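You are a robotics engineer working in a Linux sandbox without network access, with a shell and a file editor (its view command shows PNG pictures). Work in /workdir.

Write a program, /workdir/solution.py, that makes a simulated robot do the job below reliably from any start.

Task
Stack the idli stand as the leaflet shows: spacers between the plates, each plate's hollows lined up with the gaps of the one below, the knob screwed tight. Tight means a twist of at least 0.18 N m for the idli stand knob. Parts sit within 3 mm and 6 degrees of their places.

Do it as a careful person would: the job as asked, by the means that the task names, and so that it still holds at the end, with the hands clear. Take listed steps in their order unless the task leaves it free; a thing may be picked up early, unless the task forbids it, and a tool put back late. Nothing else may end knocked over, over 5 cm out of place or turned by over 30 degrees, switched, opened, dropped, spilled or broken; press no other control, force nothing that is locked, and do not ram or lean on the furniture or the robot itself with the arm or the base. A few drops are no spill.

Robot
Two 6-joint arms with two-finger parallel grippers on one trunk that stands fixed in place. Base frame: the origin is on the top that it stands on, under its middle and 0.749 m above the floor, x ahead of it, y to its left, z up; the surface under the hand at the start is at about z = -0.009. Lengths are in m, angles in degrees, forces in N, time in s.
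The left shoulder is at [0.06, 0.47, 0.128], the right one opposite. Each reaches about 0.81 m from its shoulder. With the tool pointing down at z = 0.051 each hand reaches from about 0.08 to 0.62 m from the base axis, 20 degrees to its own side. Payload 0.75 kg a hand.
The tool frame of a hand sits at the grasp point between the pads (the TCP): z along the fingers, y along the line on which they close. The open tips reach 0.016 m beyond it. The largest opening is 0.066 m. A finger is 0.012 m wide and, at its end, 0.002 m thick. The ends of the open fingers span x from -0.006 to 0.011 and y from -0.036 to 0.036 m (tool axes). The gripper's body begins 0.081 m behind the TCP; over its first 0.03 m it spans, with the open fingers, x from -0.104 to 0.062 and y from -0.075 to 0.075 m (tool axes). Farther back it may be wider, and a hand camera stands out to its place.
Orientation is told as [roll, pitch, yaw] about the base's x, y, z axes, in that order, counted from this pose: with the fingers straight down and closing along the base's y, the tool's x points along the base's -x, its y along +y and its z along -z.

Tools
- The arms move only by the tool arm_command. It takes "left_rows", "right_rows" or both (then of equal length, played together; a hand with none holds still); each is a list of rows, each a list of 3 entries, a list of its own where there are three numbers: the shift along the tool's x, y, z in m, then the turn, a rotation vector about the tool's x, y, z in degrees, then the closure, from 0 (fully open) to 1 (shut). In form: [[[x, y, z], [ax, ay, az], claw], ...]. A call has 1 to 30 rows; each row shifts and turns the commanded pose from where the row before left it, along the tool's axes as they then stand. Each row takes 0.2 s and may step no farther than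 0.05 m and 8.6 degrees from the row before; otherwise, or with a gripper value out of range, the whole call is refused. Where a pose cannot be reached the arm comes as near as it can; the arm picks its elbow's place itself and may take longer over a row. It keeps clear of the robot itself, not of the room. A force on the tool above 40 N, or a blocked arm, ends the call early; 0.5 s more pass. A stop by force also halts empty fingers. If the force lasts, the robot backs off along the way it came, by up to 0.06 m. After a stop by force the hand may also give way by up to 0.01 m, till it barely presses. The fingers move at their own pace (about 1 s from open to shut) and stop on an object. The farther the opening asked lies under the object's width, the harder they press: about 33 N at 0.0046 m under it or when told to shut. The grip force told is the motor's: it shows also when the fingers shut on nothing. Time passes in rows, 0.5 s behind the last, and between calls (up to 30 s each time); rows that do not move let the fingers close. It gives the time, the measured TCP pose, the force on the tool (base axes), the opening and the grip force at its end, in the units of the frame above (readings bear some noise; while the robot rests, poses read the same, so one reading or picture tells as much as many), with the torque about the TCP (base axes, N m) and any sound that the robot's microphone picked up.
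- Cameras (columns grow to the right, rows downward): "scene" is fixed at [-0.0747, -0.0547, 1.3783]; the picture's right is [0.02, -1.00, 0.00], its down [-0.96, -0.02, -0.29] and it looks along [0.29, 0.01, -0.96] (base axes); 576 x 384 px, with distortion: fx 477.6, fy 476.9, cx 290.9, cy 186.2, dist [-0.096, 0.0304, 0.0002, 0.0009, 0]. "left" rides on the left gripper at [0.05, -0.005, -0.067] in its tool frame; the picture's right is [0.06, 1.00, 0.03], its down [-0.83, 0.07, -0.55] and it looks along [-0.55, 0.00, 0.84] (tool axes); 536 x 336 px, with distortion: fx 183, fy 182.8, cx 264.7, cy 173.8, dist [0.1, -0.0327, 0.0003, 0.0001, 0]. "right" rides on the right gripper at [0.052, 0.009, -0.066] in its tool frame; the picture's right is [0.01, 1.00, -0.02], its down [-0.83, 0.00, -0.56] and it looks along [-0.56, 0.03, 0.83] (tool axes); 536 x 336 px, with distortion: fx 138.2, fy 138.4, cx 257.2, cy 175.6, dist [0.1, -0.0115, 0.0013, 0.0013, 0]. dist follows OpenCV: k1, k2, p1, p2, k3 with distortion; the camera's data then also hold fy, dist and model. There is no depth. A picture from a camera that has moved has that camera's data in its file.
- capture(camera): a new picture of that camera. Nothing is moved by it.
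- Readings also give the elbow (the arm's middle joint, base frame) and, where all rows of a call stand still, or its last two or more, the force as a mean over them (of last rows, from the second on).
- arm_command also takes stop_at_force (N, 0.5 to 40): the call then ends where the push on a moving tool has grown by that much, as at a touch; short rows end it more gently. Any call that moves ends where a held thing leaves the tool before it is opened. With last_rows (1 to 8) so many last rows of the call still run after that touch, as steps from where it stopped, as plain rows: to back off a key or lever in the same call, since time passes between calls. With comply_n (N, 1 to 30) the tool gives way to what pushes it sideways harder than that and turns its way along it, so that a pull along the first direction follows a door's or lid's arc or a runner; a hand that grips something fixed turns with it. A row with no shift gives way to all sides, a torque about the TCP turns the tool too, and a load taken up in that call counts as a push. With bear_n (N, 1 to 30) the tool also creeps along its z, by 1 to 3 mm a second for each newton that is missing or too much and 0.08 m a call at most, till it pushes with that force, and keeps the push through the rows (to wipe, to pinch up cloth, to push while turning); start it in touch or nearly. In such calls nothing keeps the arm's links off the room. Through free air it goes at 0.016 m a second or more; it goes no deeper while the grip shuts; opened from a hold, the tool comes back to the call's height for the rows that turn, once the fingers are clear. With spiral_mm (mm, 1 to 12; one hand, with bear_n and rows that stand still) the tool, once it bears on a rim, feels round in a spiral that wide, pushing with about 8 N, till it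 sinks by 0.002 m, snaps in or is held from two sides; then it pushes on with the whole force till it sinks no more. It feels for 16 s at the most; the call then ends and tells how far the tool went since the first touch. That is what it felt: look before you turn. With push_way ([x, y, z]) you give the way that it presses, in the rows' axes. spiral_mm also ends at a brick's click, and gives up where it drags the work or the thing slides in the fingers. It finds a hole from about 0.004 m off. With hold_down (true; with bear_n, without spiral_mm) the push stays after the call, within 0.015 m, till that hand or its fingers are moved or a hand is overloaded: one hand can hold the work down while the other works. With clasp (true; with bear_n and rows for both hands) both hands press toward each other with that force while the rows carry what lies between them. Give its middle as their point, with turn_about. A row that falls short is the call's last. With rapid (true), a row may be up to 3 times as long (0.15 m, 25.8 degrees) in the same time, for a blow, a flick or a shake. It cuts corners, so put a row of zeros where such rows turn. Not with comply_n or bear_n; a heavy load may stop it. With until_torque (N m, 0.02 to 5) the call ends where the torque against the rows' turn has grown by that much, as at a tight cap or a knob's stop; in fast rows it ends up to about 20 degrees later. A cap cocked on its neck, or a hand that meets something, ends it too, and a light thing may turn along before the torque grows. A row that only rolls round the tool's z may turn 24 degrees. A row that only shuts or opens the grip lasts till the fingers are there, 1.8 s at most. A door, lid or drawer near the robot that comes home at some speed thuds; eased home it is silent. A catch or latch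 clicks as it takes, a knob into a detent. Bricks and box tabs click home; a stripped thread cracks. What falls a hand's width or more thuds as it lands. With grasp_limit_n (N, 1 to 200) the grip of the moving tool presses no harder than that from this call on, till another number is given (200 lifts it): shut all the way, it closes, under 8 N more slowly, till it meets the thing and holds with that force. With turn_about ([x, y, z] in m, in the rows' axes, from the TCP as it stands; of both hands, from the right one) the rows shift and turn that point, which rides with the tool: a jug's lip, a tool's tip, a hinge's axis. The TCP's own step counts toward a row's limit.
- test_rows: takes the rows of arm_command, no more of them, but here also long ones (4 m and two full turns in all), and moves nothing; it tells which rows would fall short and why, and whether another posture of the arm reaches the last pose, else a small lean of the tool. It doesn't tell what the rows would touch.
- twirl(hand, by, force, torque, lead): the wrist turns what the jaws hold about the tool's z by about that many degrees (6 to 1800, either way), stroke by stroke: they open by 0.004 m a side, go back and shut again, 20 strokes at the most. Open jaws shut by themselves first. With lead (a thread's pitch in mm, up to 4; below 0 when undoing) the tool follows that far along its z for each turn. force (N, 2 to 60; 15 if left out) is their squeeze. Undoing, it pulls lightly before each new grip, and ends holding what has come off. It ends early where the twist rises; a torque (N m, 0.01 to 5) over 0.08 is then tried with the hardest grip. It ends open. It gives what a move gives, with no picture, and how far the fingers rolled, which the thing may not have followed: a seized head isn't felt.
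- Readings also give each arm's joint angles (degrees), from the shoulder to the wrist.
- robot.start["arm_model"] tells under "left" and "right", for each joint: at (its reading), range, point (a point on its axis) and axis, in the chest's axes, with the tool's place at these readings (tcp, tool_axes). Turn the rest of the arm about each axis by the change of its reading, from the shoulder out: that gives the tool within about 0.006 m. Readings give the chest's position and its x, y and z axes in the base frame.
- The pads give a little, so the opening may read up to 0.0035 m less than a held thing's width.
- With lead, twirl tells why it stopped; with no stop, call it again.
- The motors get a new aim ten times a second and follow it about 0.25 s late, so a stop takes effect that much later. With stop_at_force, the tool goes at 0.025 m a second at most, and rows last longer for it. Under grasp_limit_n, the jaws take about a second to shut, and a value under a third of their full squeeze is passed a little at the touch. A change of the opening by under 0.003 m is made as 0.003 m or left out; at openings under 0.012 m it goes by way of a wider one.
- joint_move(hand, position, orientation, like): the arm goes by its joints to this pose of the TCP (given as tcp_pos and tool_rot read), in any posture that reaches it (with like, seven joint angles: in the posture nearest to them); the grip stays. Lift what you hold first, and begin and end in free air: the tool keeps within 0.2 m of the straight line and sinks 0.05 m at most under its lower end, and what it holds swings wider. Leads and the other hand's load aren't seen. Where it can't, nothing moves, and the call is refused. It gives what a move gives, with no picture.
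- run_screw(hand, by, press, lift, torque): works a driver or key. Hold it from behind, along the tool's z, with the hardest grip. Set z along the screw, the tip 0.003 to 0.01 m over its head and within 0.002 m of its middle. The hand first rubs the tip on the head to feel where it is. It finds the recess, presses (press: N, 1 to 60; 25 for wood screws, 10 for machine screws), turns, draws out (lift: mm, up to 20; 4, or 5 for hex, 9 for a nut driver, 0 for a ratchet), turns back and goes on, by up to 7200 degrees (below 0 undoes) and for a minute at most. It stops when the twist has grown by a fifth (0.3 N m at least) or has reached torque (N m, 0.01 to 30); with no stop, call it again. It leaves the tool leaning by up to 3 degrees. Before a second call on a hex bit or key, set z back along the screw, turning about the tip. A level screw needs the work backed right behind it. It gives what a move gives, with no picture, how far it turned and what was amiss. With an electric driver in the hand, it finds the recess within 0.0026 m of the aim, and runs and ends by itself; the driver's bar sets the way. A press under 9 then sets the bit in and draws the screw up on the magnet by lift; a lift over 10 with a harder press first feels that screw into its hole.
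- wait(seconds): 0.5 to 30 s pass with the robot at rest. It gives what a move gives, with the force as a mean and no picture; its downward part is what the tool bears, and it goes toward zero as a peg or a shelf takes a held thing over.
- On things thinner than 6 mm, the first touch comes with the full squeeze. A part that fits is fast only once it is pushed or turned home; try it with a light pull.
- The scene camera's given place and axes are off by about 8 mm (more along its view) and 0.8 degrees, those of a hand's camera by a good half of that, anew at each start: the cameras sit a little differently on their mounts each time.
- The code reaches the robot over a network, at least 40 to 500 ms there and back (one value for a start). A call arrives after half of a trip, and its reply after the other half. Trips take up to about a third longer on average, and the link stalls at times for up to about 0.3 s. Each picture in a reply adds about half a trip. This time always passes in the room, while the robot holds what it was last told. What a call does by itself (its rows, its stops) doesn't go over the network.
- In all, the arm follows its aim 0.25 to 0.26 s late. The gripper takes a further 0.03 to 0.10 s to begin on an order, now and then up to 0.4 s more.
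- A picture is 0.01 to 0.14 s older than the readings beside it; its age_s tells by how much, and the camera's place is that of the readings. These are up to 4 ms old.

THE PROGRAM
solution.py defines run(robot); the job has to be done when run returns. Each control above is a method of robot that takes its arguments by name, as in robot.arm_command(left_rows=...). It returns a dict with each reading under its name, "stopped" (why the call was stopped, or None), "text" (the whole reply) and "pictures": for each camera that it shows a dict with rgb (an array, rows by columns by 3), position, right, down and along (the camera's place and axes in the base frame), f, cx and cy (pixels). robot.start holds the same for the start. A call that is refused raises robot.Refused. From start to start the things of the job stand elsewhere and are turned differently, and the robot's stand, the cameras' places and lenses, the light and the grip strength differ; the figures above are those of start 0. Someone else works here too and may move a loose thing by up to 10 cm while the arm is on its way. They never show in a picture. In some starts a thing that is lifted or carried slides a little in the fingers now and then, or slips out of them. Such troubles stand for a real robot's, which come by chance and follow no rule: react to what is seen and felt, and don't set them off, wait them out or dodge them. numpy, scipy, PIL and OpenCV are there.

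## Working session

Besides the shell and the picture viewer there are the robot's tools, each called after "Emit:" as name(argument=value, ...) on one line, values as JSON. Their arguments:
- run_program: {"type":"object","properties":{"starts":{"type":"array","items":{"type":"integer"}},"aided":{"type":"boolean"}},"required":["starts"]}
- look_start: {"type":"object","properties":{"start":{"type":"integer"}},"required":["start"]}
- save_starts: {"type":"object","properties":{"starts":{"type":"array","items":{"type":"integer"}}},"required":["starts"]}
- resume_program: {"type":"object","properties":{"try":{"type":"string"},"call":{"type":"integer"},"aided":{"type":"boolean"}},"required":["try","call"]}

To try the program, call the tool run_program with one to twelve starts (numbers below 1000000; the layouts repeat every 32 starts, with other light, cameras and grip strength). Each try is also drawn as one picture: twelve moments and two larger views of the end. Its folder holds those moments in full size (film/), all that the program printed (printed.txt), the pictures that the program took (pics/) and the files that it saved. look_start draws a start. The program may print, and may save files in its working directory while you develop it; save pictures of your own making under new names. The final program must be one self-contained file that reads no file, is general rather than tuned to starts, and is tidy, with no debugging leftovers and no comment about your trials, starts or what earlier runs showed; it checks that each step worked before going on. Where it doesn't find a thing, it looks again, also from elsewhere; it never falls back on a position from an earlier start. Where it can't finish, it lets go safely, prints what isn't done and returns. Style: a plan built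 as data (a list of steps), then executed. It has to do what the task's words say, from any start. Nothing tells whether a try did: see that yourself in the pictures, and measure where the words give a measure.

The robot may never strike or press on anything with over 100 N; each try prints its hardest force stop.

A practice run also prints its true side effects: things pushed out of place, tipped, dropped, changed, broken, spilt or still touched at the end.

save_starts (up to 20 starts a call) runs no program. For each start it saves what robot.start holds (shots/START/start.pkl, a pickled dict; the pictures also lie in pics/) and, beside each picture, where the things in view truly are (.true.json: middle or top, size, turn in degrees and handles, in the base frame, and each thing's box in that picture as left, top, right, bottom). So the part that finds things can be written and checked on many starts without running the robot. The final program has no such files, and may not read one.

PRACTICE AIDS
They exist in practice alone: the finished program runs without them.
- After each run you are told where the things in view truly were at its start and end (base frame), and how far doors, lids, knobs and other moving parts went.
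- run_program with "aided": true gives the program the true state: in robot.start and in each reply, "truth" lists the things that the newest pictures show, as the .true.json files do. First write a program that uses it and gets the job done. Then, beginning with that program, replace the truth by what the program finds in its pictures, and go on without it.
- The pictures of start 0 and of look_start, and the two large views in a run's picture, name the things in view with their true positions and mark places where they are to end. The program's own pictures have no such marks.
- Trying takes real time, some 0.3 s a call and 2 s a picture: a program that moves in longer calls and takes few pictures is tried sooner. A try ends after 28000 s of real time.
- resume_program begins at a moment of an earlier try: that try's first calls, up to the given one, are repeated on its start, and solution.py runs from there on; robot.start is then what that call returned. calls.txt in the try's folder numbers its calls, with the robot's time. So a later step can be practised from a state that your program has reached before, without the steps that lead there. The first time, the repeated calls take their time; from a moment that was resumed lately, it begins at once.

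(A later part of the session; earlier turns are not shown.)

```bash
cd /workdir && sed -n 1,420p src/p6_bench.py
```

```text
# ---------------------------------------------------------------- the job

# Places on the table that a hand looks at: distance from its shoulder (m), and degrees toward the other arm.
SURVEY = ((0.28, 5), (0.17, 35), (0.39, 30), (0.29, 60), (0.46, 48), (0.42, 68), (0.58, 55), (0.62, 72))
# Close looks at plates: which plate (0 is the nearest), the hand's height (m), its heading and lean (degrees).
CLOSE_LOOKS = ((1, 0.13, 0, 20), (0, 0.15, 45, 0), (0, 0.09, -30, 0), (0, 0.08, 30, 25))
# Where a part is tried on the rod: along and across the hand's heading (m).
THREADING_TRIES = ((0, 0), (0.003, 0), (-0.003, 0), (0, 0.003), (0, -0.003))
WORKING_REACH = 0.59  # an arm works on the rod only within this distance (m) of its shoulder
# How the hand may lean against the axis of a part that has fallen (degrees); a plate allows only the first five.
FALLEN_LEANS = (30, 15, 0, -15, -30, 60, -55, 75, 90, 145, -145, 120, -90, -120)
ATTEMPTS = 6  # of each step
SWEEP, STROKES = 132, 16  # how far the wrist turns to either side in a stroke (degrees), and how often at most


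@dataclass(eq=False)
class Grasp:
    """A way for an arm to take a part, and the heading at which it then brings it to the rod."""
    score: float
    arm: Arm
    part: Part
    heading: float
    lean: float
    rod_heading: float = None

    def pose(self, height=0.0):
        top = self.part.top.shifted(height * UP)
        return top @ upright((0, 0), 0, self.heading - top.yaw) @ self.part.kind.hold(self.lean).inverse()


def best(grasps):
    return next((grasp for grasp in sorted(grasps, key=lambda grasp: -grasp.score) if grasp.arm.reaches(grasp.pose())), None)


class Screw:
    """How far the knob has been turned (degrees), and the twists (N m) read on the way."""

    def __init__(self):
        self.turned, self.readings, self.twists = 0, [], np.zeros(1)

    @property
    def step(self):
        """How far it may be turned before the twist is read again."""
        return 6 if self.twists.max() > 0.1 else 12 if self.turned > 1500 else 24

    @property
    def tight(self):
        """Fingers with a weak grip ride over the lobes, so a lesser twist counts if it is read many times."""
        return self.twists[-2:].mean() > TWIST or (self.twists > 0.8 * TWIST).sum() >= 6

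    def note(self, reading):
        """Most readings are taken while the knob runs free: they tell the wrist's own friction."""
        self.turned += self.step
        self.readings.append(reading)
        self.twists = np.array(self.readings) - np.median(self.readings)


class Bench:
    """What is known of the work, and what can be done to it.

    Places are in the work frame: on the board under the foot's middle, with the board's axes.
    """

    def __init__(self, robot):
        self.arms = [Arm(robot, 'left'), Arm(robot, 'right')]
        self.loose, self.stacked, self.sighted = [], [], []
        self.held = None  # a Part with its top in the tool's axes
        self.carried = None  # the Grasp of a part that has left the table and has no new place yet
        self.lost_over_rod = False
        self.wanted_yaws = {}  # by place in the stack
        self.rod, self.edges = np.zeros(2), None
        self.surveys = 0
        self.screw = Screw()

    scale = property(lambda self: self.arm.model.scale)
    plate_level = property(lambda self: self.level(2 * self.stacked.count(PLATE) - 1))
    nearest = property(lambda self: min(self.arms, key=lambda arm: gap(arm.shoulder, self.rod)))

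    def level(self, count=None):
        """Height of the stack's top, or of the top of its first `count` parts."""
        return (SEAT_H + sum(kind.height for kind in self.stacked[:count])) * self.scale

    def missing(self, kind):
        return kind.count - self.stacked.count(kind) - sum(part.kind is kind for part in self.loose)

    def park(self, arm):
        pose = arm.model.to_work @ tool_pose(arm.chain.shoulder + [0.24, 0, 0], TRAVEL + 0.02, 0, 0)
        if gap(arm.wish.p, pose.p) > 0.05:
            arm.travel(pose)

    def use(self, arm):
        for other in self.arms:
            if other is not arm:
                self.park(other)
        self.arm = arm

    # ---- room for the hand

    def without(self, part):
        """The bench as it will be once this part is taken up."""
        bench = copy.copy(self)
        bench.loose = [other for other in self.loose if other is not part]
        return bench

    def obstacles(self, but=None):
        """Upright cylinders (x, y, radius, top) round the trunk, the stand and the loose parts, but for one of these."""
        trunk = self.arm.model.to_work.p[:2]
        wide = (PLATE_R, self.plate_level) if self.stacked else (FOOT_R + 0.014, SEAT_H)
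        cylinders = [(*trunk, 0.03, 1.0), (*trunk, 0.06, 0.06), (*self.rod, wide[0] * self.scale + 0.003, wide[1]),
                     (*self.rod, HUB_R, ROD_H * self.scale)]
        for part in self.loose:
            if part is not but:
                (x, y, z), kind, slope = part.middle, part.kind, np.sin(part.top.tilt)
                cylinders += [(x, y, kind.neck * self.scale + 0.004 * slope, z + kind.height / 2),
                              (x, y, kind.radius * self.scale, z + 0.003 + kind.radius * slope)]
        cylinders = np.array(cylinders)
        for cylinder in cylinders:
            if but and gap(cylinder, but.middle) < cylinder[2] and cylinder[3] < but.middle[2] + 0.01:
                cylinder[3] = min(cylinder[3], but.middle[2] - 0.012)  # the fingertips may go down to what the part lies on
        return cylinders

    def room(self, arm, pose, opening, but=None):
        """What is left, on the way down to a pose, between the arm and the things about or the leaflet behind them."""
        way = [pose] + arm.line(pose, arm.above(pose), 0.1)
        middles, radii = map(np.concatenate, zip(*(arm.balls(other, opening) for other in way)))
        cylinders = self.obstacles(but)
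        beside = np.linalg.norm(middles[:, None, :2] - cylinders[:, :2], axis=2) - cylinders[:, 2]
        apart = np.maximum(beside, middles[:, 2:] - cylinders[:, 3]).min(1)
        return (np.minimum(apart, self.edges[1] + 0.02 + 0.4 * middles[:, 2] - middles[:, 0]) - radii).min()

    def comfort(self, arm, pose):
        """How well the arm can work at this pose; None where it cannot."""
        across = pose.R[:, 1]
        askew = wrap(np.arctan2(-across[0], across[1]) - arm.bearing(pose.p))
        if abs(askew) > 122 * DEG or abs(across[2]) > 0.45 or pose.tilt < 137 * DEG:
            return None
        ease = min(arm.ease(other) for other in [pose.shifted(z * UP) for z in (-0.01, 0.045)] + arm.line(pose, arm.above(pose), 0.06))
        stretch = max(gap(pose.p, arm.shoulder) - 0.5, 0)
        return min(ease / (15 * DEG), 1) - 0.5 * askew ** 2 - 10 * stretch - 3 * abs(across[2]) if ease > 0 else None

    def grasps(self, arm, part, lean=LEAN):
        for askew in np.arange(-176, 180, 8) * DEG:
            grasp = Grasp(0, arm, part, arm.bearing(part.top.p) + askew, lean)
            comfort = self.comfort(arm, grasp.pose())
            if comfort is not None:
                room = self.room(arm, grasp.pose(), part.kind.opening, part)
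                if room > 0:
                    yield replace(grasp, score=comfort + min(room / 0.008, 1))

    def rod_comfort(self, arm, kind, askew):
        """How well the arm can lead a part down the rod; None where it cannot."""
        heading = arm.bearing(self.rod) + askew
        high, low = (kind.grasp(np.r_[self.rod, z + kind.height], heading) for z in (ROD_H * self.scale + 0.03, self.level()))
        return self.comfort(arm, low) if arm.ease(high) > 8 * DEG and gap(arm.shoulder, self.rod) < WORKING_REACH else None

    def ways(self, part, yaw):
        """Grasps by which the part can be brought onto the rod, with this yaw if one is given."""
        for grasp in (grasp for arm in self.arms for grasp in self.grasps(arm, part)):
            bearing = grasp.arm.bearing(self.rod)
            for askew in [0, -20 * DEG, 20 * DEG] if yaw is None else [wrap(grasp.heading + yaw - part.top.yaw - bearing, np.pi / 2)]:
                comfort = self.rod_comfort(grasp.arm, part.kind, askew)
                if comfort is not None:
                    yield replace(grasp, score=grasp.score + 2 * comfort, rod_heading=bearing + askew)

    def free_places(self, kind, arm, margin=0.025):
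        """Parts of this kind as they could lie on the board; first those that have this margin and are handy for the arm."""
        cylinders, (near, far) = self.obstacles(), self.edges
        places = box((near + 0.02 + kind.radius / 4, far - 0.03 - kind.radius / 2, 11), (-0.3, 0.3, 41), (0, 0, 1))
        free = (np.linalg.norm(places[:, None, :2] - cylinders[:, :2], axis=2) - cylinders[:, 2]).min(1) - kind.radius * self.scale
        order = np.argsort(np.linalg.norm(places[:, :2] - (2 * self.rod + arm.shoulder[:2]) / 3, axis=1) - 2 * np.minimum(free, margin))
        return [Part(kind, upright(places[k], kind.height * self.scale)) for k in order if free[k] > 0.008]

    def place_for(self, grasp):
        """A way to lay down what this grasp takes, as upright as the hand's own lean allows."""
        bench, lean = self.without(grasp.part), np.clip(grasp.lean, -30 * DEG, 40 * DEG)
        places = bench.free_places(grasp.part.kind, grasp.arm, 0.025 if lean == grasp.lean else 0.14)
        return next(filter(None, (best(bench.grasps(grasp.arm, place, lean)) for place in places)), None)

    def choose(self, kind, yaw):
        """The best way for a part of this kind. Far parts go first, as the growing stack will be in their way."""
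        parts = sorted((part for part in self.loose if part.kind is kind), key=lambda part: -gap(part.top.p, self.nearest.shoulder))
        ways = [way for way in (best(self.ways(part, yaw)) for part in parts) if way]
        return max(ways, key=lambda way: min(way.score, 1.2), default=None)

    def relay(self, kind, yaw):
        """Grasps to take a part that no arm can bring to the rod, and to lay it where the nearer arm can."""
        for part in sorted((part for part in self.loose if part.kind is kind), key=lambda part: gap(part.top.p, self.rod)):
            for arm, lean in itertools.product(sorted(self.arms, key=lambda arm: gap(arm.shoulder, part.top.p)), (LEAN, 0)):
                take, bench, lays = best(self.grasps(arm, part, lean)), self.without(part), []
                places = (place for place in bench.free_places(kind, self.nearest) if take and any(bench.grasps(arm, place, lean)))
                for place in itertools.islice(places, 6):
                    for lay in list(bench.grasps(arm, place, lean))[::2]:
                        laid = Part(kind, upright(place.top.p, place.top.p[2], part.top.yaw + lay.heading - take.heading))
                        lays += [replace(lay, score=lay.score + way.score) for way in bench.ways(laid, yaw)]
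                lay = best(lays)
                if lay:
                    return take, lay
        raise Trouble('no %s is found that a hand can take' % kind.name)

    # ---- looking

    def survey(self):
        """Pictures of the table from the working hand, each time from somewhat other places."""
        arm, views = self.arm, []
        inward, swerve = -np.sign(arm.chain.shoulder[1]), (0, 0, 25, -25, -40, 40, 10)[self.surveys % 7] * DEG
        self.surveys += 1
        arm.claw = 0.0
        for reach, angle in SURVEY:
            point = arm.model.to_work(arm.chain.shoulder + reach * rot_z(inward * angle * DEG)[:, 0]) * [1, 1, 0]
            pose = arm.viewpoint(point, TRAVEL, arm.bearing(point) + swerve)
            if arm.ease(pose) > 0:
                arm.travel(pose)
                views.append(arm.look())
        return views

    def look_round(self, point, height):
        """Pictures of a place from three sides, from as little over `height` as there is room for."""
        self.use(min(self.arms, key=lambda arm: gap(arm.shoulder, point)))
        arm, views = self.arm, []
        arm.claw = 0.0
        for aside, lean in ((-0.35, 0), (0, 25 * DEG), (0.35, 0)):
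            poses = (arm.viewpoint(point + aside * (z - point[2] + 0.07) * rot_z(heading)[:, 1], z, heading, lean)
                     for z in np.arange(height, TRAVEL + 0.02, 0.02)
                     for heading in arm.bearing(point) + np.array([0, 30, -30, 60, -60, 90, -90]) * DEG)
            roomy = (pose for pose in poses if self.comfort(arm, pose) is not None and self.room(arm, pose, FULL_OPENING) > 0.01)
            for pose in itertools.islice(roomy, 1):
                arm.travel(pose)
                views.append(arm.look())
        return views

    def spot_parts(self, views):
        for view, (x, y, radius, top) in itertools.product(views, self.obstacles()[2:4]):
            view.hide(np.vstack([ring(12, radius), ring(12, radius, top)]) + [x, y, 0])
        self.sighted += find_parts(views)

    def list_parts(self, doubted=None):
        """Take the surest of the sighted parts for the loose ones; those of the doubted kind after a close look."""
        self.loose = []
        for score, part in sorted(self.sighted, key=lambda sighted: -sighted[0]):
            x, y, _ = place = part.middle
            by_board = self.edges[0] - 0.2 < x < self.edges[1] + 0.03 and abs(y) < 0.49
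            free = gap(place, self.rod) > FOOT_R and all(gap(place, arm.shoulder) > 0.14 for arm in self.arms)
            distinct = all(gap(place, other.middle) > 0.8 * max(part.kind.radius, other.kind.radius) + 0.009 for other in self.loose)
            if by_board and free and distinct and self.missing(part.kind):
                if self.examine(part) if part.kind is doubted else score > 0.33:
                    self.loose.append(part)

    def examine(self, part, floor=0.0):
        """See from close by whether a small part is there, and how it lies at this height or a little under it."""
        ground = np.r_[part.middle[:2], floor]
        views = self.look_round(ground, floor + 0.06)
        if len(views) < 2:
            return False
        score, part.top = find_fallen(views, part.kind, ground + box((-0.016, 0.016, 23), (-0.016, 0.016, 23), (-0.012, 0, 5)))
        if not part.fallen and part.top.p[2] > part.kind.height - 0.005:
            part.top.p[2] = part.kind.height * self.scale
        return score > 0.35

    def search_plates(self, kind):
        """Look for a small part that has fallen onto a plate."""
        hubs = [np.r_[self.rod, self.plate_level]] * bool(self.stacked) + [part.top.p for part in self.loose if part.kind is PLATE]
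        for hub in hubs:
            views, matches = self.look_round(hub, hub[2] + 0.08), [(0.3, None)]
            for sector in ring(8, 0.05, RIM_H - PLATE_H - 0.002) if len(views) > 1 else ():
                places = sector + box((-0.026, 0.026, 36), (-0.026, 0.026, 36), (0, 0, 1))
                out = np.linalg.norm(places[:, :2], axis=1)
                matches.append(find_fallen(views, kind, hub + places[(out > HUB_R + kind.radius) & (out < PLATE_R)]))
            part = Part(kind, max(matches, key=lambda match: match[0])[1])
            if part.top and self.examine(part, hub[2] + RIM_H - PLATE_H + 0.003):
                return self.loose.append(part)

    def take_stock(self, kind):
        """Find the loose parts anew; those of this kind however they may have fallen."""
        self.sighted = []
        for arm in sorted(self.arms, key=lambda arm: arm is not self.arm):
            self.use(arm)
            views = self.survey()
            if kind is PLATE:
                self.sighted += find_leaning_plates(views, self.rod)
            self.spot_parts(views)
        self.list_parts(None if kind is PLATE else kind)
        if kind is not PLATE and self.missing(kind):
            self.search_plates(kind)

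    def calibrate(self, side):
        """Learn one arm's errors, and find the foot, the board and the parts with its camera."""
        self.use(next(arm for arm in self.arms if arm.side == side))
        arm, model = self.arm, self.arm.model
        model.forget()
        self.park(arm)
        arm.open(0.025)
        narrow, views = arm.look(), self.survey()
        model.set_mount(*fit_mount([narrow] + views[1:4], model.told_mount))
        for view in views:
            model.learn(view, 0.05)
        plates = sorted((track['place'] * [1, 1, 0] for track in model.tracks), key=lambda place: gap(place, arm.shoulder))
        if len(plates) < 2:
            raise Trouble('the %s hand sees fewer than two plates' % side)
        for k, (which, z, heading, lean) in enumerate(CLOSE_LOOKS):
            heading = arm.bearing(plates[which]) - np.sign(arm.chain.shoulder[1]) * heading * DEG
            (arm.travel if k < 2 else arm.go)(arm.viewpoint(plates[which] + SHEET_H * UP, z, heading, lean * DEG))
            model.learn(arm.look(), 0.012)
        model.tracks.clear()
        for view in views:
            view.place()
        yaw, edges = find_board(views)
        feet = [place for _, place in find_discs(views, lambda view: -view.tint, FOOT_R * model.scale, FOOT_EDGE_H)
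                if all(gap(place, plate) > PLATE_R for plate in plates) and edges[0] < place @ rot_z(yaw)[:, 0] < edges[1]]
        if not feet:
            raise Trouble('the %s hand does not see the foot on the board' % side)
        model.to_work = upright(feet[0], 0, yaw).inverse()
        self.rod = np.zeros(2)
        if gap(arm.shoulder, self.rod) < WORKING_REACH:
            self.sight_rod(arm.bearing(self.rod), 0.018)
            model.to_work, self.rod = model.to_work.shifted(-np.r_[self.rod, 0]), np.zeros(2)
        self.edges = edges + model.to_work.p[0]
        for view in views:
            view.place()
        self.spot_parts(views)
        self.list_parts()

    def sight_rod(self, heading, half):
        """Measure the rod, within `half` of its last place, in the posture in which a part is to be put on it."""
        arm, top, views = self.arm, ROD_H * self.scale, []
        arm.claw = 0.0
        heights = np.linspace(max(self.level() + 0.002, top - 0.045), top - 0.003, 24)
        for sideways in (-0.04, 0, 0.04):
            pose = SPACER.grasp(np.r_[self.rod, top + 0.032] + sideways * rot_z(heading)[:, 1], heading)
            (arm.go if views else arm.travel)(pose)
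            views.append(arm.look())
        rod, clearness = find_rod(views, self.rod, heights, half)
        if clearness > 0.25:
            self.rod = rod
        elif not self.stacked:
            raise Trouble('the rod does not show where the stand was seen')

    def sight_top_plate(self):
        """The pose of the uppermost plate on the stand, which has to lie at its height."""
        if gap(self.arm.shoulder, self.rod) > WORKING_REACH:
            self.use(self.nearest)
        arm = self.arm
        arm.claw = 0.0
        guess = upright(self.rod, self.plate_level)
        for swerve in (0, 30 * DEG, -30 * DEG):
            arm.travel(arm.viewpoint(guess.p, TRAVEL - 0.01, arm.bearing(self.rod) + swerve))
            top = fit_part(arm.look(), [RIM], guess, [0.005, 0.005, 0.005, 0.01, 0.01, 0.05])
            if top is not None and abs(top.p[2] - guess.p[2]) < 0.006:
                self.rod = top.p[:2]
                return top
        raise Trouble('the top plate does not show at its place on the stand')

    def sight_held(self):
        """Measure anew how the held part sits in the fingers."""
        arm, kind, view = self.arm, self.held.kind, self.arm.look()
        top = kind.locate(view, view.tool @ self.held.top, 0.001 if kind is KNOB else 0.008, [0.002] * 3 + [0.025, 0.025, 0.05])
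        if top is None or not arm.holds(kind) or top.tilt > 8 * DEG:
            raise Trouble('the %s does not sit right in the fingers' % kind.name)
        self.held.top = view.tool.inverse() @ top

    # ---- handling

    def close_on(self, part):
        hold = self.arm.pose.inverse() @ part.top
        self.arm.open(0)
        if not self.arm.holds(part.kind):
            raise Trouble('the fingers did not close on the %s' % part.kind.name)
        self.held = Part(part.kind, Pose(hold.p * [1, 0, 1], hold.R))

    def rise(self):
        arm = self.arm
        clear = Pose(arm.pose.p + max(ROD_H * self.scale + 0.045 - arm.pose.p[2], 0) * UP, arm.wish.R)
        arm.go(clear if gap(clear.p, self.rod) < FOOT_R else arm.above(clear), step=0.015)

    def release(self):
        self.held = self.carried = None
        self.arm.open(max(self.arm.opening, 0.021) + 0.016 * (self.arm.claw == 1))
        self.rise()

    def pick(self, grasp):
        arm, part, kind = grasp.arm, grasp.part, grasp.part.kind
        point = kind.hold(grasp.lean).p
        self.use(arm)
        arm.claw = 1 - kind.opening / FULL_OPENING
        arm.travel(grasp.pose(0.045))
        for heights, half, spread in (((0.033,), 0.024, [0.01, 0.01, 0.0015]), ((0.022, 0.014, 0.008), 0.006, [0.001] * 3)):
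            arm.feed([grasp.pose(height) for height in heights], point, [0.002, 0.002, 0.006])
            if kind is PLATE or part.top.tilt < 45 * DEG:
                top = kind.locate(arm.look(), part.top, half, spread + [0.006, 0.006, 0.006 if part.fallen else 0.05])
                if top is None or gap(top.p, part.top.p) > 0.7 * half or abs(wrap(top.yaw - part.top.yaw)) > 8 * DEG:
                    raise Trouble('the %s does not lie as it was seen' % kind.name)
                part.top = top
        arm.lower(grasp.pose(), point, 0.0025)
        self.close_on(part)
        self.loose.remove(part)
        self.carried = grasp
        crowding = max(2 * PLATE_R * self.scale + 0.02 - gap(part.top.p, self.rod), 0) if kind is PLATE and self.stacked else 0
        away, lift = crowding * unit(np.r_[part.top.p[:2] - self.rod, 0]), 0.04 * np.sin(part.top.tilt)
        arm.go(grasp.pose(0.012), *(grasp.pose(height + lift).shifted(share * away)
                                    for height, share in ((0.018, 0.3), (0.024, 1), (0.045, 1))), step=0.01)

    def grip_on_rod(self, kind, level, yaw=0.0):
        """Close the fingers on the part of the stack that has its top at this level."""
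        arm, part = self.arm, Part(kind, upright(self.rod, level, yaw))
        grasp, point = Grasp(0, arm, part, arm.bearing(self.rod), LEAN), kind.hold().p
        arm.claw = 1 - kind.opening / FULL_OPENING
        arm.travel(grasp.pose(ROD_H * self.scale + 0.035 - level))
        arm.lower(grasp.pose(0.01), point, 0.012)
        arm.lower(grasp.pose(0.001), point, 0.0025)
        self.close_on(part)

    def feel_for_lost_part(self, kind):
        """A part that has left the fingers over the rod may have slid down it."""
        self.use(self.nearest)
        self.sight_rod(self.arm.bearing(self.rod), 0.004)
        self.lost_over_rod = False
        try:
            self.grip_on_rod(kind, self.level() + kind.height * self.scale)
            self.stacked.append(kind)
        except Trouble as trouble:
```

```bash
cd /workdir && sed -n 420,620p src/p6_bench.py
```

```text
        except Trouble as trouble:
            print('feel along the rod: %s' % trouble)
        self.release()

    def put_down(self, grasp):
        arm, kind, hold = self.arm, self.held.kind, self.held.top
        arm.travel(grasp.pose(0.045))
        arm.lower(grasp.pose(-0.002), kind.hold(grasp.lean).p, 0.004)
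        top = arm.pose @ hold
        self.release()
        self.loose.append(Part(kind, upright(top.p, kind.height * self.scale, top.yaw)))

    def set_upright(self, part):
        """Take a part as it has fallen, and lay it on a free place of the board."""
        for lean in FALLEN_LEANS[:5] if part.kind is PLATE else FALLEN_LEANS:
            take = best(grasp for arm in self.arms for grasp in self.grasps(arm, part, lean * DEG))
            lay = take and self.place_for(take)
            if lay:
                self.pick(take)
                return self.put_down(lay)
        raise Trouble('no hand can take the fallen %s' % part.kind.name)

    def gather(self, kind):
        """Find the parts of this kind again, and set up those that have fallen; the uppermost first."""
        for looked_before in [False] + [True] * 6:
            self.take_stock(kind)
            fallen = [part for part in self.loose if part.fallen]
            self.lost_over_rod &= self.missing(kind) > 0
            if fallen:
                self.set_upright(max(fallen, key=lambda part: part.middle[2]))
            elif self.lost_over_rod:
                self.feel_for_lost_part(kind)
            elif looked_before or not self.missing(kind):
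                return
        raise Trouble('a fallen %s does not stay upright' % kind.name)

    def on_rod(self, underside, heading, yaw, offset=(0, 0)):
        """The tool's pose, at about this heading, that has the held part on the rod's axis."""
        kind, hold = self.held.kind, self.held.top
        turn = (kind.grasp(np.zeros(3), heading) @ hold).yaw
        turn += 0 if yaw is None else wrap(yaw - turn, np.pi / 2)
        return upright(self.rod + rot_z(heading)[:2, :2] @ offset, underside + kind.height * self.scale, turn) @ hold.inverse()

    def thread(self, heading, yaw):
        """Bring the held part onto the rod and lead it down to its seat."""
        arm, kind, top = self.arm, self.held.kind, ROD_H * self.scale
        seat = top - KNOB_LEAD_IN if kind is KNOB else self.level()
        arm.travel(self.on_rod(top + 0.025, heading, yaw))
        for offset in THREADING_TRIES:
            self.sight_held()
            stations = [self.on_rod(top + height, heading, yaw, offset) for height in (0.015, 0.011, 0.008, 0.006, 0.004)]
            arm.feed(stations, self.held.top.p, [0.001, 0.001, 0.004])
            if arm.lower(self.on_rod(max(seat, top - 0.012), heading, yaw, offset), self.held.top.p, 0.002, 2 * TOUCH) < 0.0035:
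                break
            arm.go(self.on_rod(top + 0.028, heading, yaw, offset), step=0.008)
        else:
            raise Trouble('the %s does not go onto the rod' % kind.name)
        if arm.lower(self.on_rod(seat + LET_GO, heading, yaw, offset), self.held.top.p, 0.012, 2 * TOUCH) > 0.009:
            raise Trouble('the %s did not get down to its seat' % kind.name)

    def make_safe(self):
        """Empty the working hand and take it out of the way; where the loose parts lie is no longer sure."""
        arm, grasp = self.arm, self.carried
        if grasp and arm.holds(grasp.part.kind):
            self.rise()
            lay = self.place_for(grasp)
            if lay is None:
                raise Trouble('there is no place to lay the %s down' % grasp.part.kind.name)
            self.put_down(lay)
        else:
            self.lost_over_rod |= bool(grasp) and gap(arm.pose.p, self.rod) < 0.03
            self.release()
        self.park(arm)
        arm.settle()
        self.loose = []

    # ---- the steps of the plan

    def add(self, kind, place):
        """Put a part on the stand, as the one at this place from the bottom."""
        if self.missing(kind):
            self.gather(kind)
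        if len(self.stacked) > place:
            return
        square = self.stacked.count(PLATE) * np.pi / 4
        astray = wrap(self.line_up() + np.pi / 4 - square, np.pi / 2) if self.stacked else 0
        yaw = self.wanted_yaws[place] = square + astray - np.clip(astray, -DEG, DEG) if kind is PLATE else None
        grasp = self.choose(kind, yaw)
        if grasp is None:
            take, lay = self.relay(kind, yaw)
            self.pick(take)
            self.put_down(lay)
            self.use(self.nearest)
            grasp = self.choose(kind, yaw)
        if grasp is None:
            raise Trouble('no arm can bring a %s to the rod' % kind.name)
        self.use(grasp.arm)
        self.sight_rod(grasp.rod_heading, 0.0012 + 0.02 * (ROD_H * self.scale - self.level()))
        self.pick(grasp)
        self.thread(grasp.rod_heading, yaw)
        self.stacked.append(kind)
        self.release()

    def line_up(self):
        """See that the top plate has its hollows over the gaps of the one below, and turn it if not; gives its yaw."""
        wanted = self.wanted_yaws[2 * self.stacked.count(PLATE) - 2]
        for tolerance in (2.5, 2.5, 3, 4):
            yaw = self.sight_top_plate().yaw
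            if abs(wrap(wanted - yaw, np.pi / 2)) < tolerance * DEG:
                return yaw
            self.grip_on_rod(PLATE, self.plate_level, yaw)
            heading, underside = self.arm.bearing(self.rod), self.plate_level - PLATE_H * self.scale + LET_GO
            turns = yaw + np.linspace(0, np.clip(wrap(wanted - yaw, np.pi / 2), -40 * DEG, 40 * DEG), 6)
            self.arm.feed([self.on_rod(underside + 0.005, heading, turn) for turn in turns], self.held.top.p, [0.002, 0.002, 0.004])
            self.arm.lower(self.on_rod(underside, heading, turns[-1]), self.held.top.p, 0.002)
            self.release()
        raise Trouble('the plate does not stay lined up')

    def tighten(self):
        """Screw the knob down stroke by stroke, pressing on it so that the stand does not spin."""
        self.use(self.nearest)
        self.sight_top_plate()
        arm, screw, middle = self.arm, self.screw, self.arm.bearing(self.rod)
        knob = Part(KNOB, upright(self.rod - np.clip(self.rod, -0.001, 0.001), self.level()))

        def over(turn):
            left = max(ROD_H * self.scale - KNOB_LEAD_IN - self.level(-1) - PITCH * screw.turned / 360, 0)
            return KNOB.grasp(knob.top.p + left * UP, middle - turn * DEG, 0)

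        arm.travel(over(0).shifted(0.01 * UP))
        arm.lower(over(0).shifted(0.002 * UP), KNOB.hold(0).p, 0.004)
        turn, lead = 0, arm.wish.p - arm.pose.p + 0.003 * UP
        for _ in range(STROKES):
            arm.open(KNOB.opening)
            arm.go(*(over(angle).shifted(lead) for angle in np.linspace(turn, -SWEEP, 4)))
            turn, miss = -SWEEP, over(0).p - arm.pose.p
            self.close_on(knob)
            arm.go(over(turn).shifted(lead), step=0.008, press=PRESS)
            while turn < SWEEP and not screw.tight:
                turn += screw.step
                arm.go(over(turn).shifted(lead), press=PRESS)
                screw.note(arm.twist)
            lead = lead + 0.5 * np.r_[(over(0).p - arm.pose.p)[:2], miss[2]]
            arm.go(over(turn).shifted(lead), step=0.008)
            if screw.tight:
                break
        self.release()
        if not screw.tight or screw.turned < 720:
            raise Trouble('the knob does not run down and get tight')

    def inspect(self):
        """See that the top plate is still in its place and that the knob sits down on it."""
        self.sight_top_plate()
        arm, seat = self.arm, upright(self.rod, self.level())
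        arm.travel(KNOB.grasp(seat.p + 0.035 * UP, arm.bearing(self.rod)))
        top = fit_part(arm.look(), KNOB.outlines, seat, [0.0007, 0.0007, 0.006] + [0.005] * 3)
        if top is None or top.p[2] > seat.p[2] + 0.004:
            raise Trouble('the knob does not show screwed down on the top plate')


def make_plan():
    """The steps of the job: what each is called, the method that does it, and its arguments."""
    plan = [('calibrate the %s arm' % side, Bench.calibrate, [side]) for side in ('left', 'right')]
    for place, kind in enumerate([PLATE, SPACER, PLATE, SPACER, PLATE, SPACER, PLATE]):
        name = '%s %d' % (kind.name, place // 2 + 1)
        plan.append(('stack ' + name, Bench.add, [kind, place]))
        if kind is PLATE:
            plan.append(('line up ' + name, Bench.line_up, []))
    return plan + [('put the knob on', Bench.add, [KNOB, 7]), ('tighten the knob', Bench.tighten, []),
                   ('inspect the stand', Bench.inspect, [])]


def attempt(robot, name, action, *arguments):
    try:
        action(*arguments)
    except (Trouble, robot.Refused) as trouble:
        print('%s: %s' % (name, trouble))
        return False
    return True


def run(robot):
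    bench, plan, failures = Bench(robot), make_plan(), 0
    while plan and failures < ATTEMPTS:
        name, action, arguments = plan[0]
        if attempt(robot, name, action, bench, *arguments):
            plan, failures = plan[1:], 0
        elif any(attempt(robot, 'let go', bench.make_safe) for _ in range(3)):
            failures += 1
        else:
            break
    attempt(robot, 'clear the hand', bench.park, bench.arm)
    print('Not done: ' + ', '.join(name for name, _, _ in plan) if plan else 'The stand is stacked and its knob is tight.')
```

```bash
cd /workdir && cat src/p4_parts.py
```

```text
# ---------------------------------------------------------------- parts from close by

@dataclass(eq=False)
class Outline:
    """A closed line on a part, and the picture channel in which it shows as an edge."""
    points: callable
    channel: callable
    noise: float
    either_way: bool = False
    gripped: bool = False


def bore_outline(seen, scale):
    """What shows of a bore's dark inside behind its chamfered mouth."""
    eye, deep = seen.inverse().p, ring(24, BORE_R, -MOUTH_DEPTH) * scale
    flat = deep + (eye - deep) * deep[0, 2] / (deep[0, 2] - eye[2])
    return seen(flat * np.minimum(1, MOUTH_R * scale / np.linalg.norm(flat, axis=1, keepdims=True)))


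def knob_outline(seen, scale):
    """The head's upper edge on the far side; on the near side its lower edge, or the boss's if that shows."""
    eye, points = seen.inverse().p, ring(48, KNOB_R, -KNOB_DOME_H)
    toward = unit(eye * [1, 1, 0])
    near = points @ toward
    points[near > 0.003, 2] = -KNOB_HEAD_H
    boss = np.sqrt(np.maximum(BOSS_R ** 2 - KNOB_R ** 2 + near ** 2, 0))
    shows = (near > 0) & (boss > 0.002) & ((near - boss) * eye[2] < (KNOB_H - KNOB_HEAD_H) * (eye @ toward - KNOB_R))
    points[shows] += (boss - near)[shows, None] * toward + (KNOB_HEAD_H - KNOB_H) * UP
    return seen(points * scale)


def fixed(points):
    return lambda seen, scale: seen(points * scale)


BORE = Outline(bore_outline, lambda view: -60 * np.log(view.bright + 30), 0.7, gripped=True)
HUB = Outline(fixed(ring(36, HUB_R)), lambda view: view.steel, 0.5, gripped=True)
RING = Outline(fixed(ring(36, SPACER_R)), lambda view: view.steel, 0.5, gripped=True)
HEAD = Outline(knob_outline, lambda view: -0.45 * view.bright - 75 * view.tint, 1.5)
RIM = Outline(fixed(ring(72, PLATE_R, RIM_H - PLATE_H)), lambda view: view.steel, 1.5)
HOLLOWS = [Outline(fixed(ring(36, HOLLOW_R) + middle), lambda view: view.grey, 1.5, either_way=True)
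           for middle in ring(8, HOLLOW_OUT, HOLLOW_H - PLATE_H)[1::2]]


def fit_outlines(view, outlines, guess, spread, start=None):
    """The pose near `guess` in which the outlines lie on edges, and the share of each that does."""
    to_camera, scale = view.pose.inverse(), view.model.scale
    images = [outline.channel(view) for outline in outlines]
    x = np.zeros(6) if start is None else np.r_[start.p - guess.p, rotvec(start.R @ guess.R.T)]

    def drawn(x):
        return [outline.points(to_camera @ guess.nudged(x), scale) for outline in outlines]

    def misses(x):
        return [edges.misses(view.pixels(points)) / outline.noise for outline, edges, points in zip(outlines, found, drawn(x))]

    for reach in (4, 2.5, 1.5, 1.5):
        found = [loop_edges(image, view.pixels(points), max(1.6, reach * outline.noise), 4, outline.either_way)
                 .only(view.shows(view.pose(points)) | outline.gripped) for outline, image, points in zip(outlines, images, drawn(x))]
        x, _ = solve(lambda x: soften(np.concatenate(misses(x)), reach / 2), x, spread)
    shown = [(view.shows(view.pose(points)) | outline.gripped).sum() for outline, points in zip(outlines, drawn(x))]
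    return guess.nudged(x), np.array([(np.abs(m) < 1).sum() for m in misses(x)]) / np.maximum(shown, 12)


def creases(cylinders, eye):
    """Points on those edges of stacked cylinders (radius, top, bottom) that show from `eye`, and the edges' directions."""
    points, directions = [], []
    for radius, top, bottom in cylinders:
        points += [ring(24, radius, top), ring(24, radius, bottom)]
        directions += [np.cross(UP, ring(24))] * 2
        for side in (-1, 1) if gap(eye, (0, 0)) > 4 * radius else ():
            angle = np.arctan2(eye[1], eye[0]) + side * np.arccos(radius / gap(eye, (0, 0)))
            points.append(radius * rot_z(angle)[:, 0] + np.linspace(top, bottom, 7)[1:-1, None] * UP)
            directions.append(np.tile(UP, (5, 1)))
    points, directions, (radii, tops, bottoms) = np.vstack(points), np.vstack(directions), cylinders.T
    rays = points[:, None] + unit(eye - points)[:, None] * np.geomspace(0.001, 0.03, 12)[:, None]
    depth = np.minimum(radii - np.linalg.norm(rays[..., :2], axis=2, keepdims=True),
                       np.minimum(tops - rays[..., 2:], rays[..., 2:] - bottoms))
    shown = depth.max((1, 2)) < 0.0002
    return points[shown], directions[shown]


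def match_shape(views, kind, top, shifts):
    """How well at best the part's edges lie on the pictures' when `top` is shifted in these ways, and that pose."""
    score = 0
    for view in views:
        points, directions = creases(np.array(kind.cylinders) * view.model.scale, top.inverse()(view.pose.p))
        uv, middle = view.project(top(points)), top(points.mean(0))
        along = unit(view.project(top(points + 1e-4 * directions)) - uv) @ [1, -1j]
        cells = np.rint(uv + (view.project(middle + shifts) - view.project(middle))[:, None]).astype(int)
        grain = (view.grain * view.clear).flat[np.ravel_multi_index((cells[..., 1], cells[..., 0]), view.grain.shape, 'clip')]
        score = score - (grain @ along ** 2).real / len(uv) / len(views)
    return score.max(), top.shifted(shifts[score.argmax()])


def find_fallen(views, kind, places):
    """How well a small part shows that lies, on any of its faces, on one of these places, and its pose."""
    found, middle, close = [], places.mean(0), box(*[(-0.002, 0.002, 9)] * 3)
    for tilt in np.array(kind.rests) * DEG:
        rest = max(radius * np.sin(tilt) - (z + kind.height / 2) * np.cos(tilt) for radius, *ends in kind.cylinders for z in ends)
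        for R in (rot(tilt * axis) for axis in ring(40 if np.sin(tilt) > 0.1 else 1)):
            top = Pose(middle + (rest * UP + kind.height / 2 * R[:, 2]) * views[0].model.scale, R)
            _, top = match_shape(views, kind, top, places - middle)
            found.append(match_shape(views, kind, top, close))
    return max(found, key=lambda match: match[0])


def find_bore(view, guess, half):
    """`guess` shifted onto the round dark patch within `half` of it that stands out most."""
    step = BORE_R / 8
    points, uv, _ = view.flatten(guess, half + BORE_R + 0.005, step)
    dark = sample(BORE.channel(view), uv)
    score = blur(dark, 3) - np.sort(around(blur(dark, 1), (BORE_R + 0.004) / step, 12), 0)[4:10].mean(0)
    score[np.linalg.norm(points - guess.p, axis=2) > half] = -np.inf
    return Pose(points[np.unravel_index(score.argmax(), score.shape)], guess.R)


def plate_turn(view, top):
    """The turn of `top` about its axis that brings the hollows' outlines onto the picture's edges."""
    relief = blur(np.hypot(*np.gradient(blur(view.grey, 0.7))), 1.2)
    relief = relief / (relief + 4) - blur(relief / (relief + 4), 6)
    to_camera = view.pose.inverse()

    def match(turn):
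        points = np.vstack([outline.points(to_camera @ top @ turn, view.model.scale) for outline in HOLLOWS])
        return (sample(relief, view.pixels(points)) * view.shows(view.pose(points))).sum()

    return max((upright((0, 0), 0, angle * DEG) for angle in range(-45, 45)), key=match)


def fit_part(view, outlines, guess, spread, start=None):
    """The pose of the middle of a part's top; None if the picture does not bear it out."""
    pose, shares = fit_outlines(view, outlines, guess, spread, start)
    if RIM in outlines:
        turn = plate_turn(view, pose)
        pose, shares = fit_outlines(view, outlines + HOLLOWS, guess @ turn, spread, pose @ turn)
    return pose if shares.mean() > 0.4 else None


@dataclass(eq=False)
class Kind:
    """A kind of part: its size, how it is gripped and how it is recognised."""
    name: str
    count: int
    radius: float
    height: float
    neck: float  # radius where the fingers take it
    depth: float  # how far under its top the pads' middle lies
    outlines: list
    cylinders: tuple = ()  # a small part's shape: radius, top and bottom of each, counted from its top
    rests: tuple = ()  # the tilts at which a small part can lie (degrees)

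    def hold(self, lean=LEAN):
        """The pose of its top in the tool's axes, when it is gripped by a hand that leans so."""
        R = tool_pose((0, 0), 0, 0, lean).R.T
        return Pose(np.array([PAD_X if lean else 0, 0, TIP - 0.005]) + self.depth * R[:, 2], R)

    def grasp(self, top, heading, lean=LEAN):
        return upright(top, top[2], heading) @ self.hold(lean).inverse()

    @property
    def opening(self):
        return 2 * self.neck + 0.016

    def locate(self, view, guess, half, spread):
        if BORE in self.outlines:
            start = find_bore(view, guess, half)
        else:
            _, start = match_shape([view], self, guess, box((-half, half, 51), (-half, half, 51), (0, 0, 1)))
        return fit_part(view, self.outlines, guess, spread, start)


PLATE = Kind('plate', 4, PLATE_R, PLATE_H, HUB_R, 0.0018, [BORE, HUB, RIM])
SPACER = Kind('spacer', 3, SPACER_R, SPACER_H, SPACER_R, 0.0035, [BORE, RING],
              ((SPACER_R, 0, -SPACER_H), (BORE_R, 0, -SPACER_H)), (0, 90))
KNOB = Kind('knob', 1, KNOB_R, KNOB_H, KNOB_R, 0.008, [HEAD],
            ((KNOB_R, -KNOB_DOME_H, -KNOB_HEAD_H), (BOSS_R, 0.001 - KNOB_HEAD_H, -KNOB_H)), (0, 53, 90, 180))


@dataclass(eq=False)
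class Part:
    kind: Kind
    top: Pose

    middle = property(lambda self: self.top(-self.kind.height / 2 * UP))
    fallen = property(lambda self: self.top.tilt > 3 * DEG or self.top.p[2] > self.kind.height + 0.008)


def find_rod(views, near, heights, half, step=0.0002):
    """Where both sides of an upright rod show as edges in all views, and how clearly they do."""
    scale = views[0].model.scale
    radii = np.where(heights > (ROD_H - THREAD_H) * scale, THREAD_R, ROD_R) * scale
    places = np.mgrid[-half:half:step, -half:half:step].reshape(2, -1).T + near
    offsets = np.arange(-2 * half, 2 * half, step)
    scores = []
    for view in views:
        rays, ahead = places - view.pose.p[:2], near - view.pose.p[:2]
        across = unit(np.array([-ahead[1], ahead[0], 0]))
        both = 1
        for side in (-1, 1):
            points = np.r_[near, 0] + (offsets[:, None] + side * radii)[..., None] * across + heights[:, None] * UP
            uv = view.project(points)
            per_cell = np.linalg.norm(uv[-1] - uv[0], axis=1).mean() / len(uv)
            colour = np.log(np.stack([sample(channel, uv) for channel in view.rgb.transpose(2, 0, 1)], -1) + 30)
            slope = np.linalg.norm(ndimage.gaussian_filter(colour, (0.6 / per_cell, 2.5, 0), (1, 0, 0)), axis=2) / per_cell
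            both = both * slope / (slope + 0.08) * view.shows(points)
        scores.append(np.interp(rays @ across[:2] * (ahead @ ahead) / (rays @ ahead), offsets, np.sqrt(both).mean(1)))
    best = np.sum(scores, 0).argmax()
    return places[best], np.min(scores, 0)[best]


# ---------------------------------------------------------------- the board from above

CELL = 0.002


def flat_views(views, channel, height, margin):
    """Each view's channel laid on one level grid, with how much each of its cells counts."""
    eyes = np.array([view.pose.p[:2] for view in views])
    plane = upright((eyes.min(0) + eyes.max(0)) / 2, height)
    half = np.ptp(eyes, axis=0) / 2 + 1.2 * max(view.pose.p[2] for view in views)
    for view in views:
        points, uv, seen = view.flatten(plane, half, CELL)
        seen = ndimage.distance_transform_edt(seen) * CELL > margin
        nearness = (0.3 / np.linalg.norm(points - view.pose.p, axis=2)) ** 4
        yield points, blur(sample(channel(view), uv), 0.6), seen * nearness


def find_discs(views, channel, radius, height):
    """Scores and places of level discs that stand out in `channel`, best first."""
    total = weights = 0
    for points, light, weight in flat_views(views, channel, height, radius):
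        contrast = sum(around(light, (radius - band) / CELL, 12) - around(light, (radius + band + 0.001) / CELL, 12)
                       for band in (0.002, 0.003 + radius / 10)) / 2
        total = total + weight * np.sort(np.clip(contrast, 0, 1), 0)[1:7].mean(0)
        weights = weights + weight
    score = blur(total / (weights + 0.1), 0.8)
    return [(score[i, j], points[i, j]) for i, j in peaks(score, 0.2, int(2 * radius / CELL))]


def find_board(views):
    """The blue board's turn, and how far ahead its near and far edges lie."""
    grids, blues, weights = map(np.array, zip(*flat_views(views, lambda view: view.blue, 0.0, 0.006)))
    slopes = (np.array(np.gradient(blues, axis=(1, 2))) * weights).sum(1) / (weights.sum(0) + 0.3)
    strong = np.linalg.norm(slopes, axis=0) > 0.02
    places, slopes = grids[0][strong], slopes[:, strong]

    def profile(yaw):
        ahead = rot_z(yaw)[:, 0]
        return ndimage.gaussian_filter1d(np.histogram(places @ ahead, 2000, (-1, 1), weights=ahead[:2] @ slopes)[0], 1.5)

    yaw = max(np.arange(-45, 45, 0.2) * DEG, key=lambda yaw: np.ptp(profile(yaw)))
    return yaw, np.array([profile(yaw).argmax(), profile(yaw).argmin()]) / 1000 - 1


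def find_parts(views):
    """Loose parts that the views show, each with a score that is higher the surer it is."""
    scale, found = views[0].model.scale, []
    for view in views:
        for seen in find_plates(view, upright(view.tool.p, SHEET_H * scale), 0.25, scale):
            if seen.pose.tilt < 3 * DEG and abs(seen.pose.p[2] - SHEET_H) < 0.006:
                found.append((1.05 + seen.support, Part(PLATE, upright(seen.pose.p, PLATE_H * scale, seen.pose.yaw))))
    for kind, channel in ((SPACER, lambda view: np.log(view.steel + 15) / 2 - 0.7 * view.tint),
                          (KNOB, lambda view: -0.6 * np.log(view.bright + 15) - 0.85 * view.tint)):
        for score, place in find_discs(views, channel, kind.radius * scale, min(kind.height, 0.018) * scale):
            found.append((score, Part(kind, upright(place, kind.height * scale))))
    return found


def find_leaning_plates(views, rod):
    """Plates, with their scores, that lie on other parts or lean against the stand."""
    scale, found = views[0].model.scale, []
    slopes = [(Pose(np.r_[rod, PLATE_R * np.sin(tilt)] + 0.11 * out, rot(tilt * np.cross(UP, out))), 0.11)
              for tilt in np.array([22, 36, 50, 64]) * DEG for out in ring(12)]
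    for view in views:
        for plane, half in slopes + [(upright(view.tool.p, z), 0.25) for z in (0.005, 0.02, 0.035)]:
            for seen in find_plates(view, plane, half, scale, 10):
                if seen.support > 0.45:
                    found.append((1 + seen.support, Part(PLATE, seen.pose @ upright((0, 0), (PLATE_H - SHEET_H) * scale))))
    return found
```

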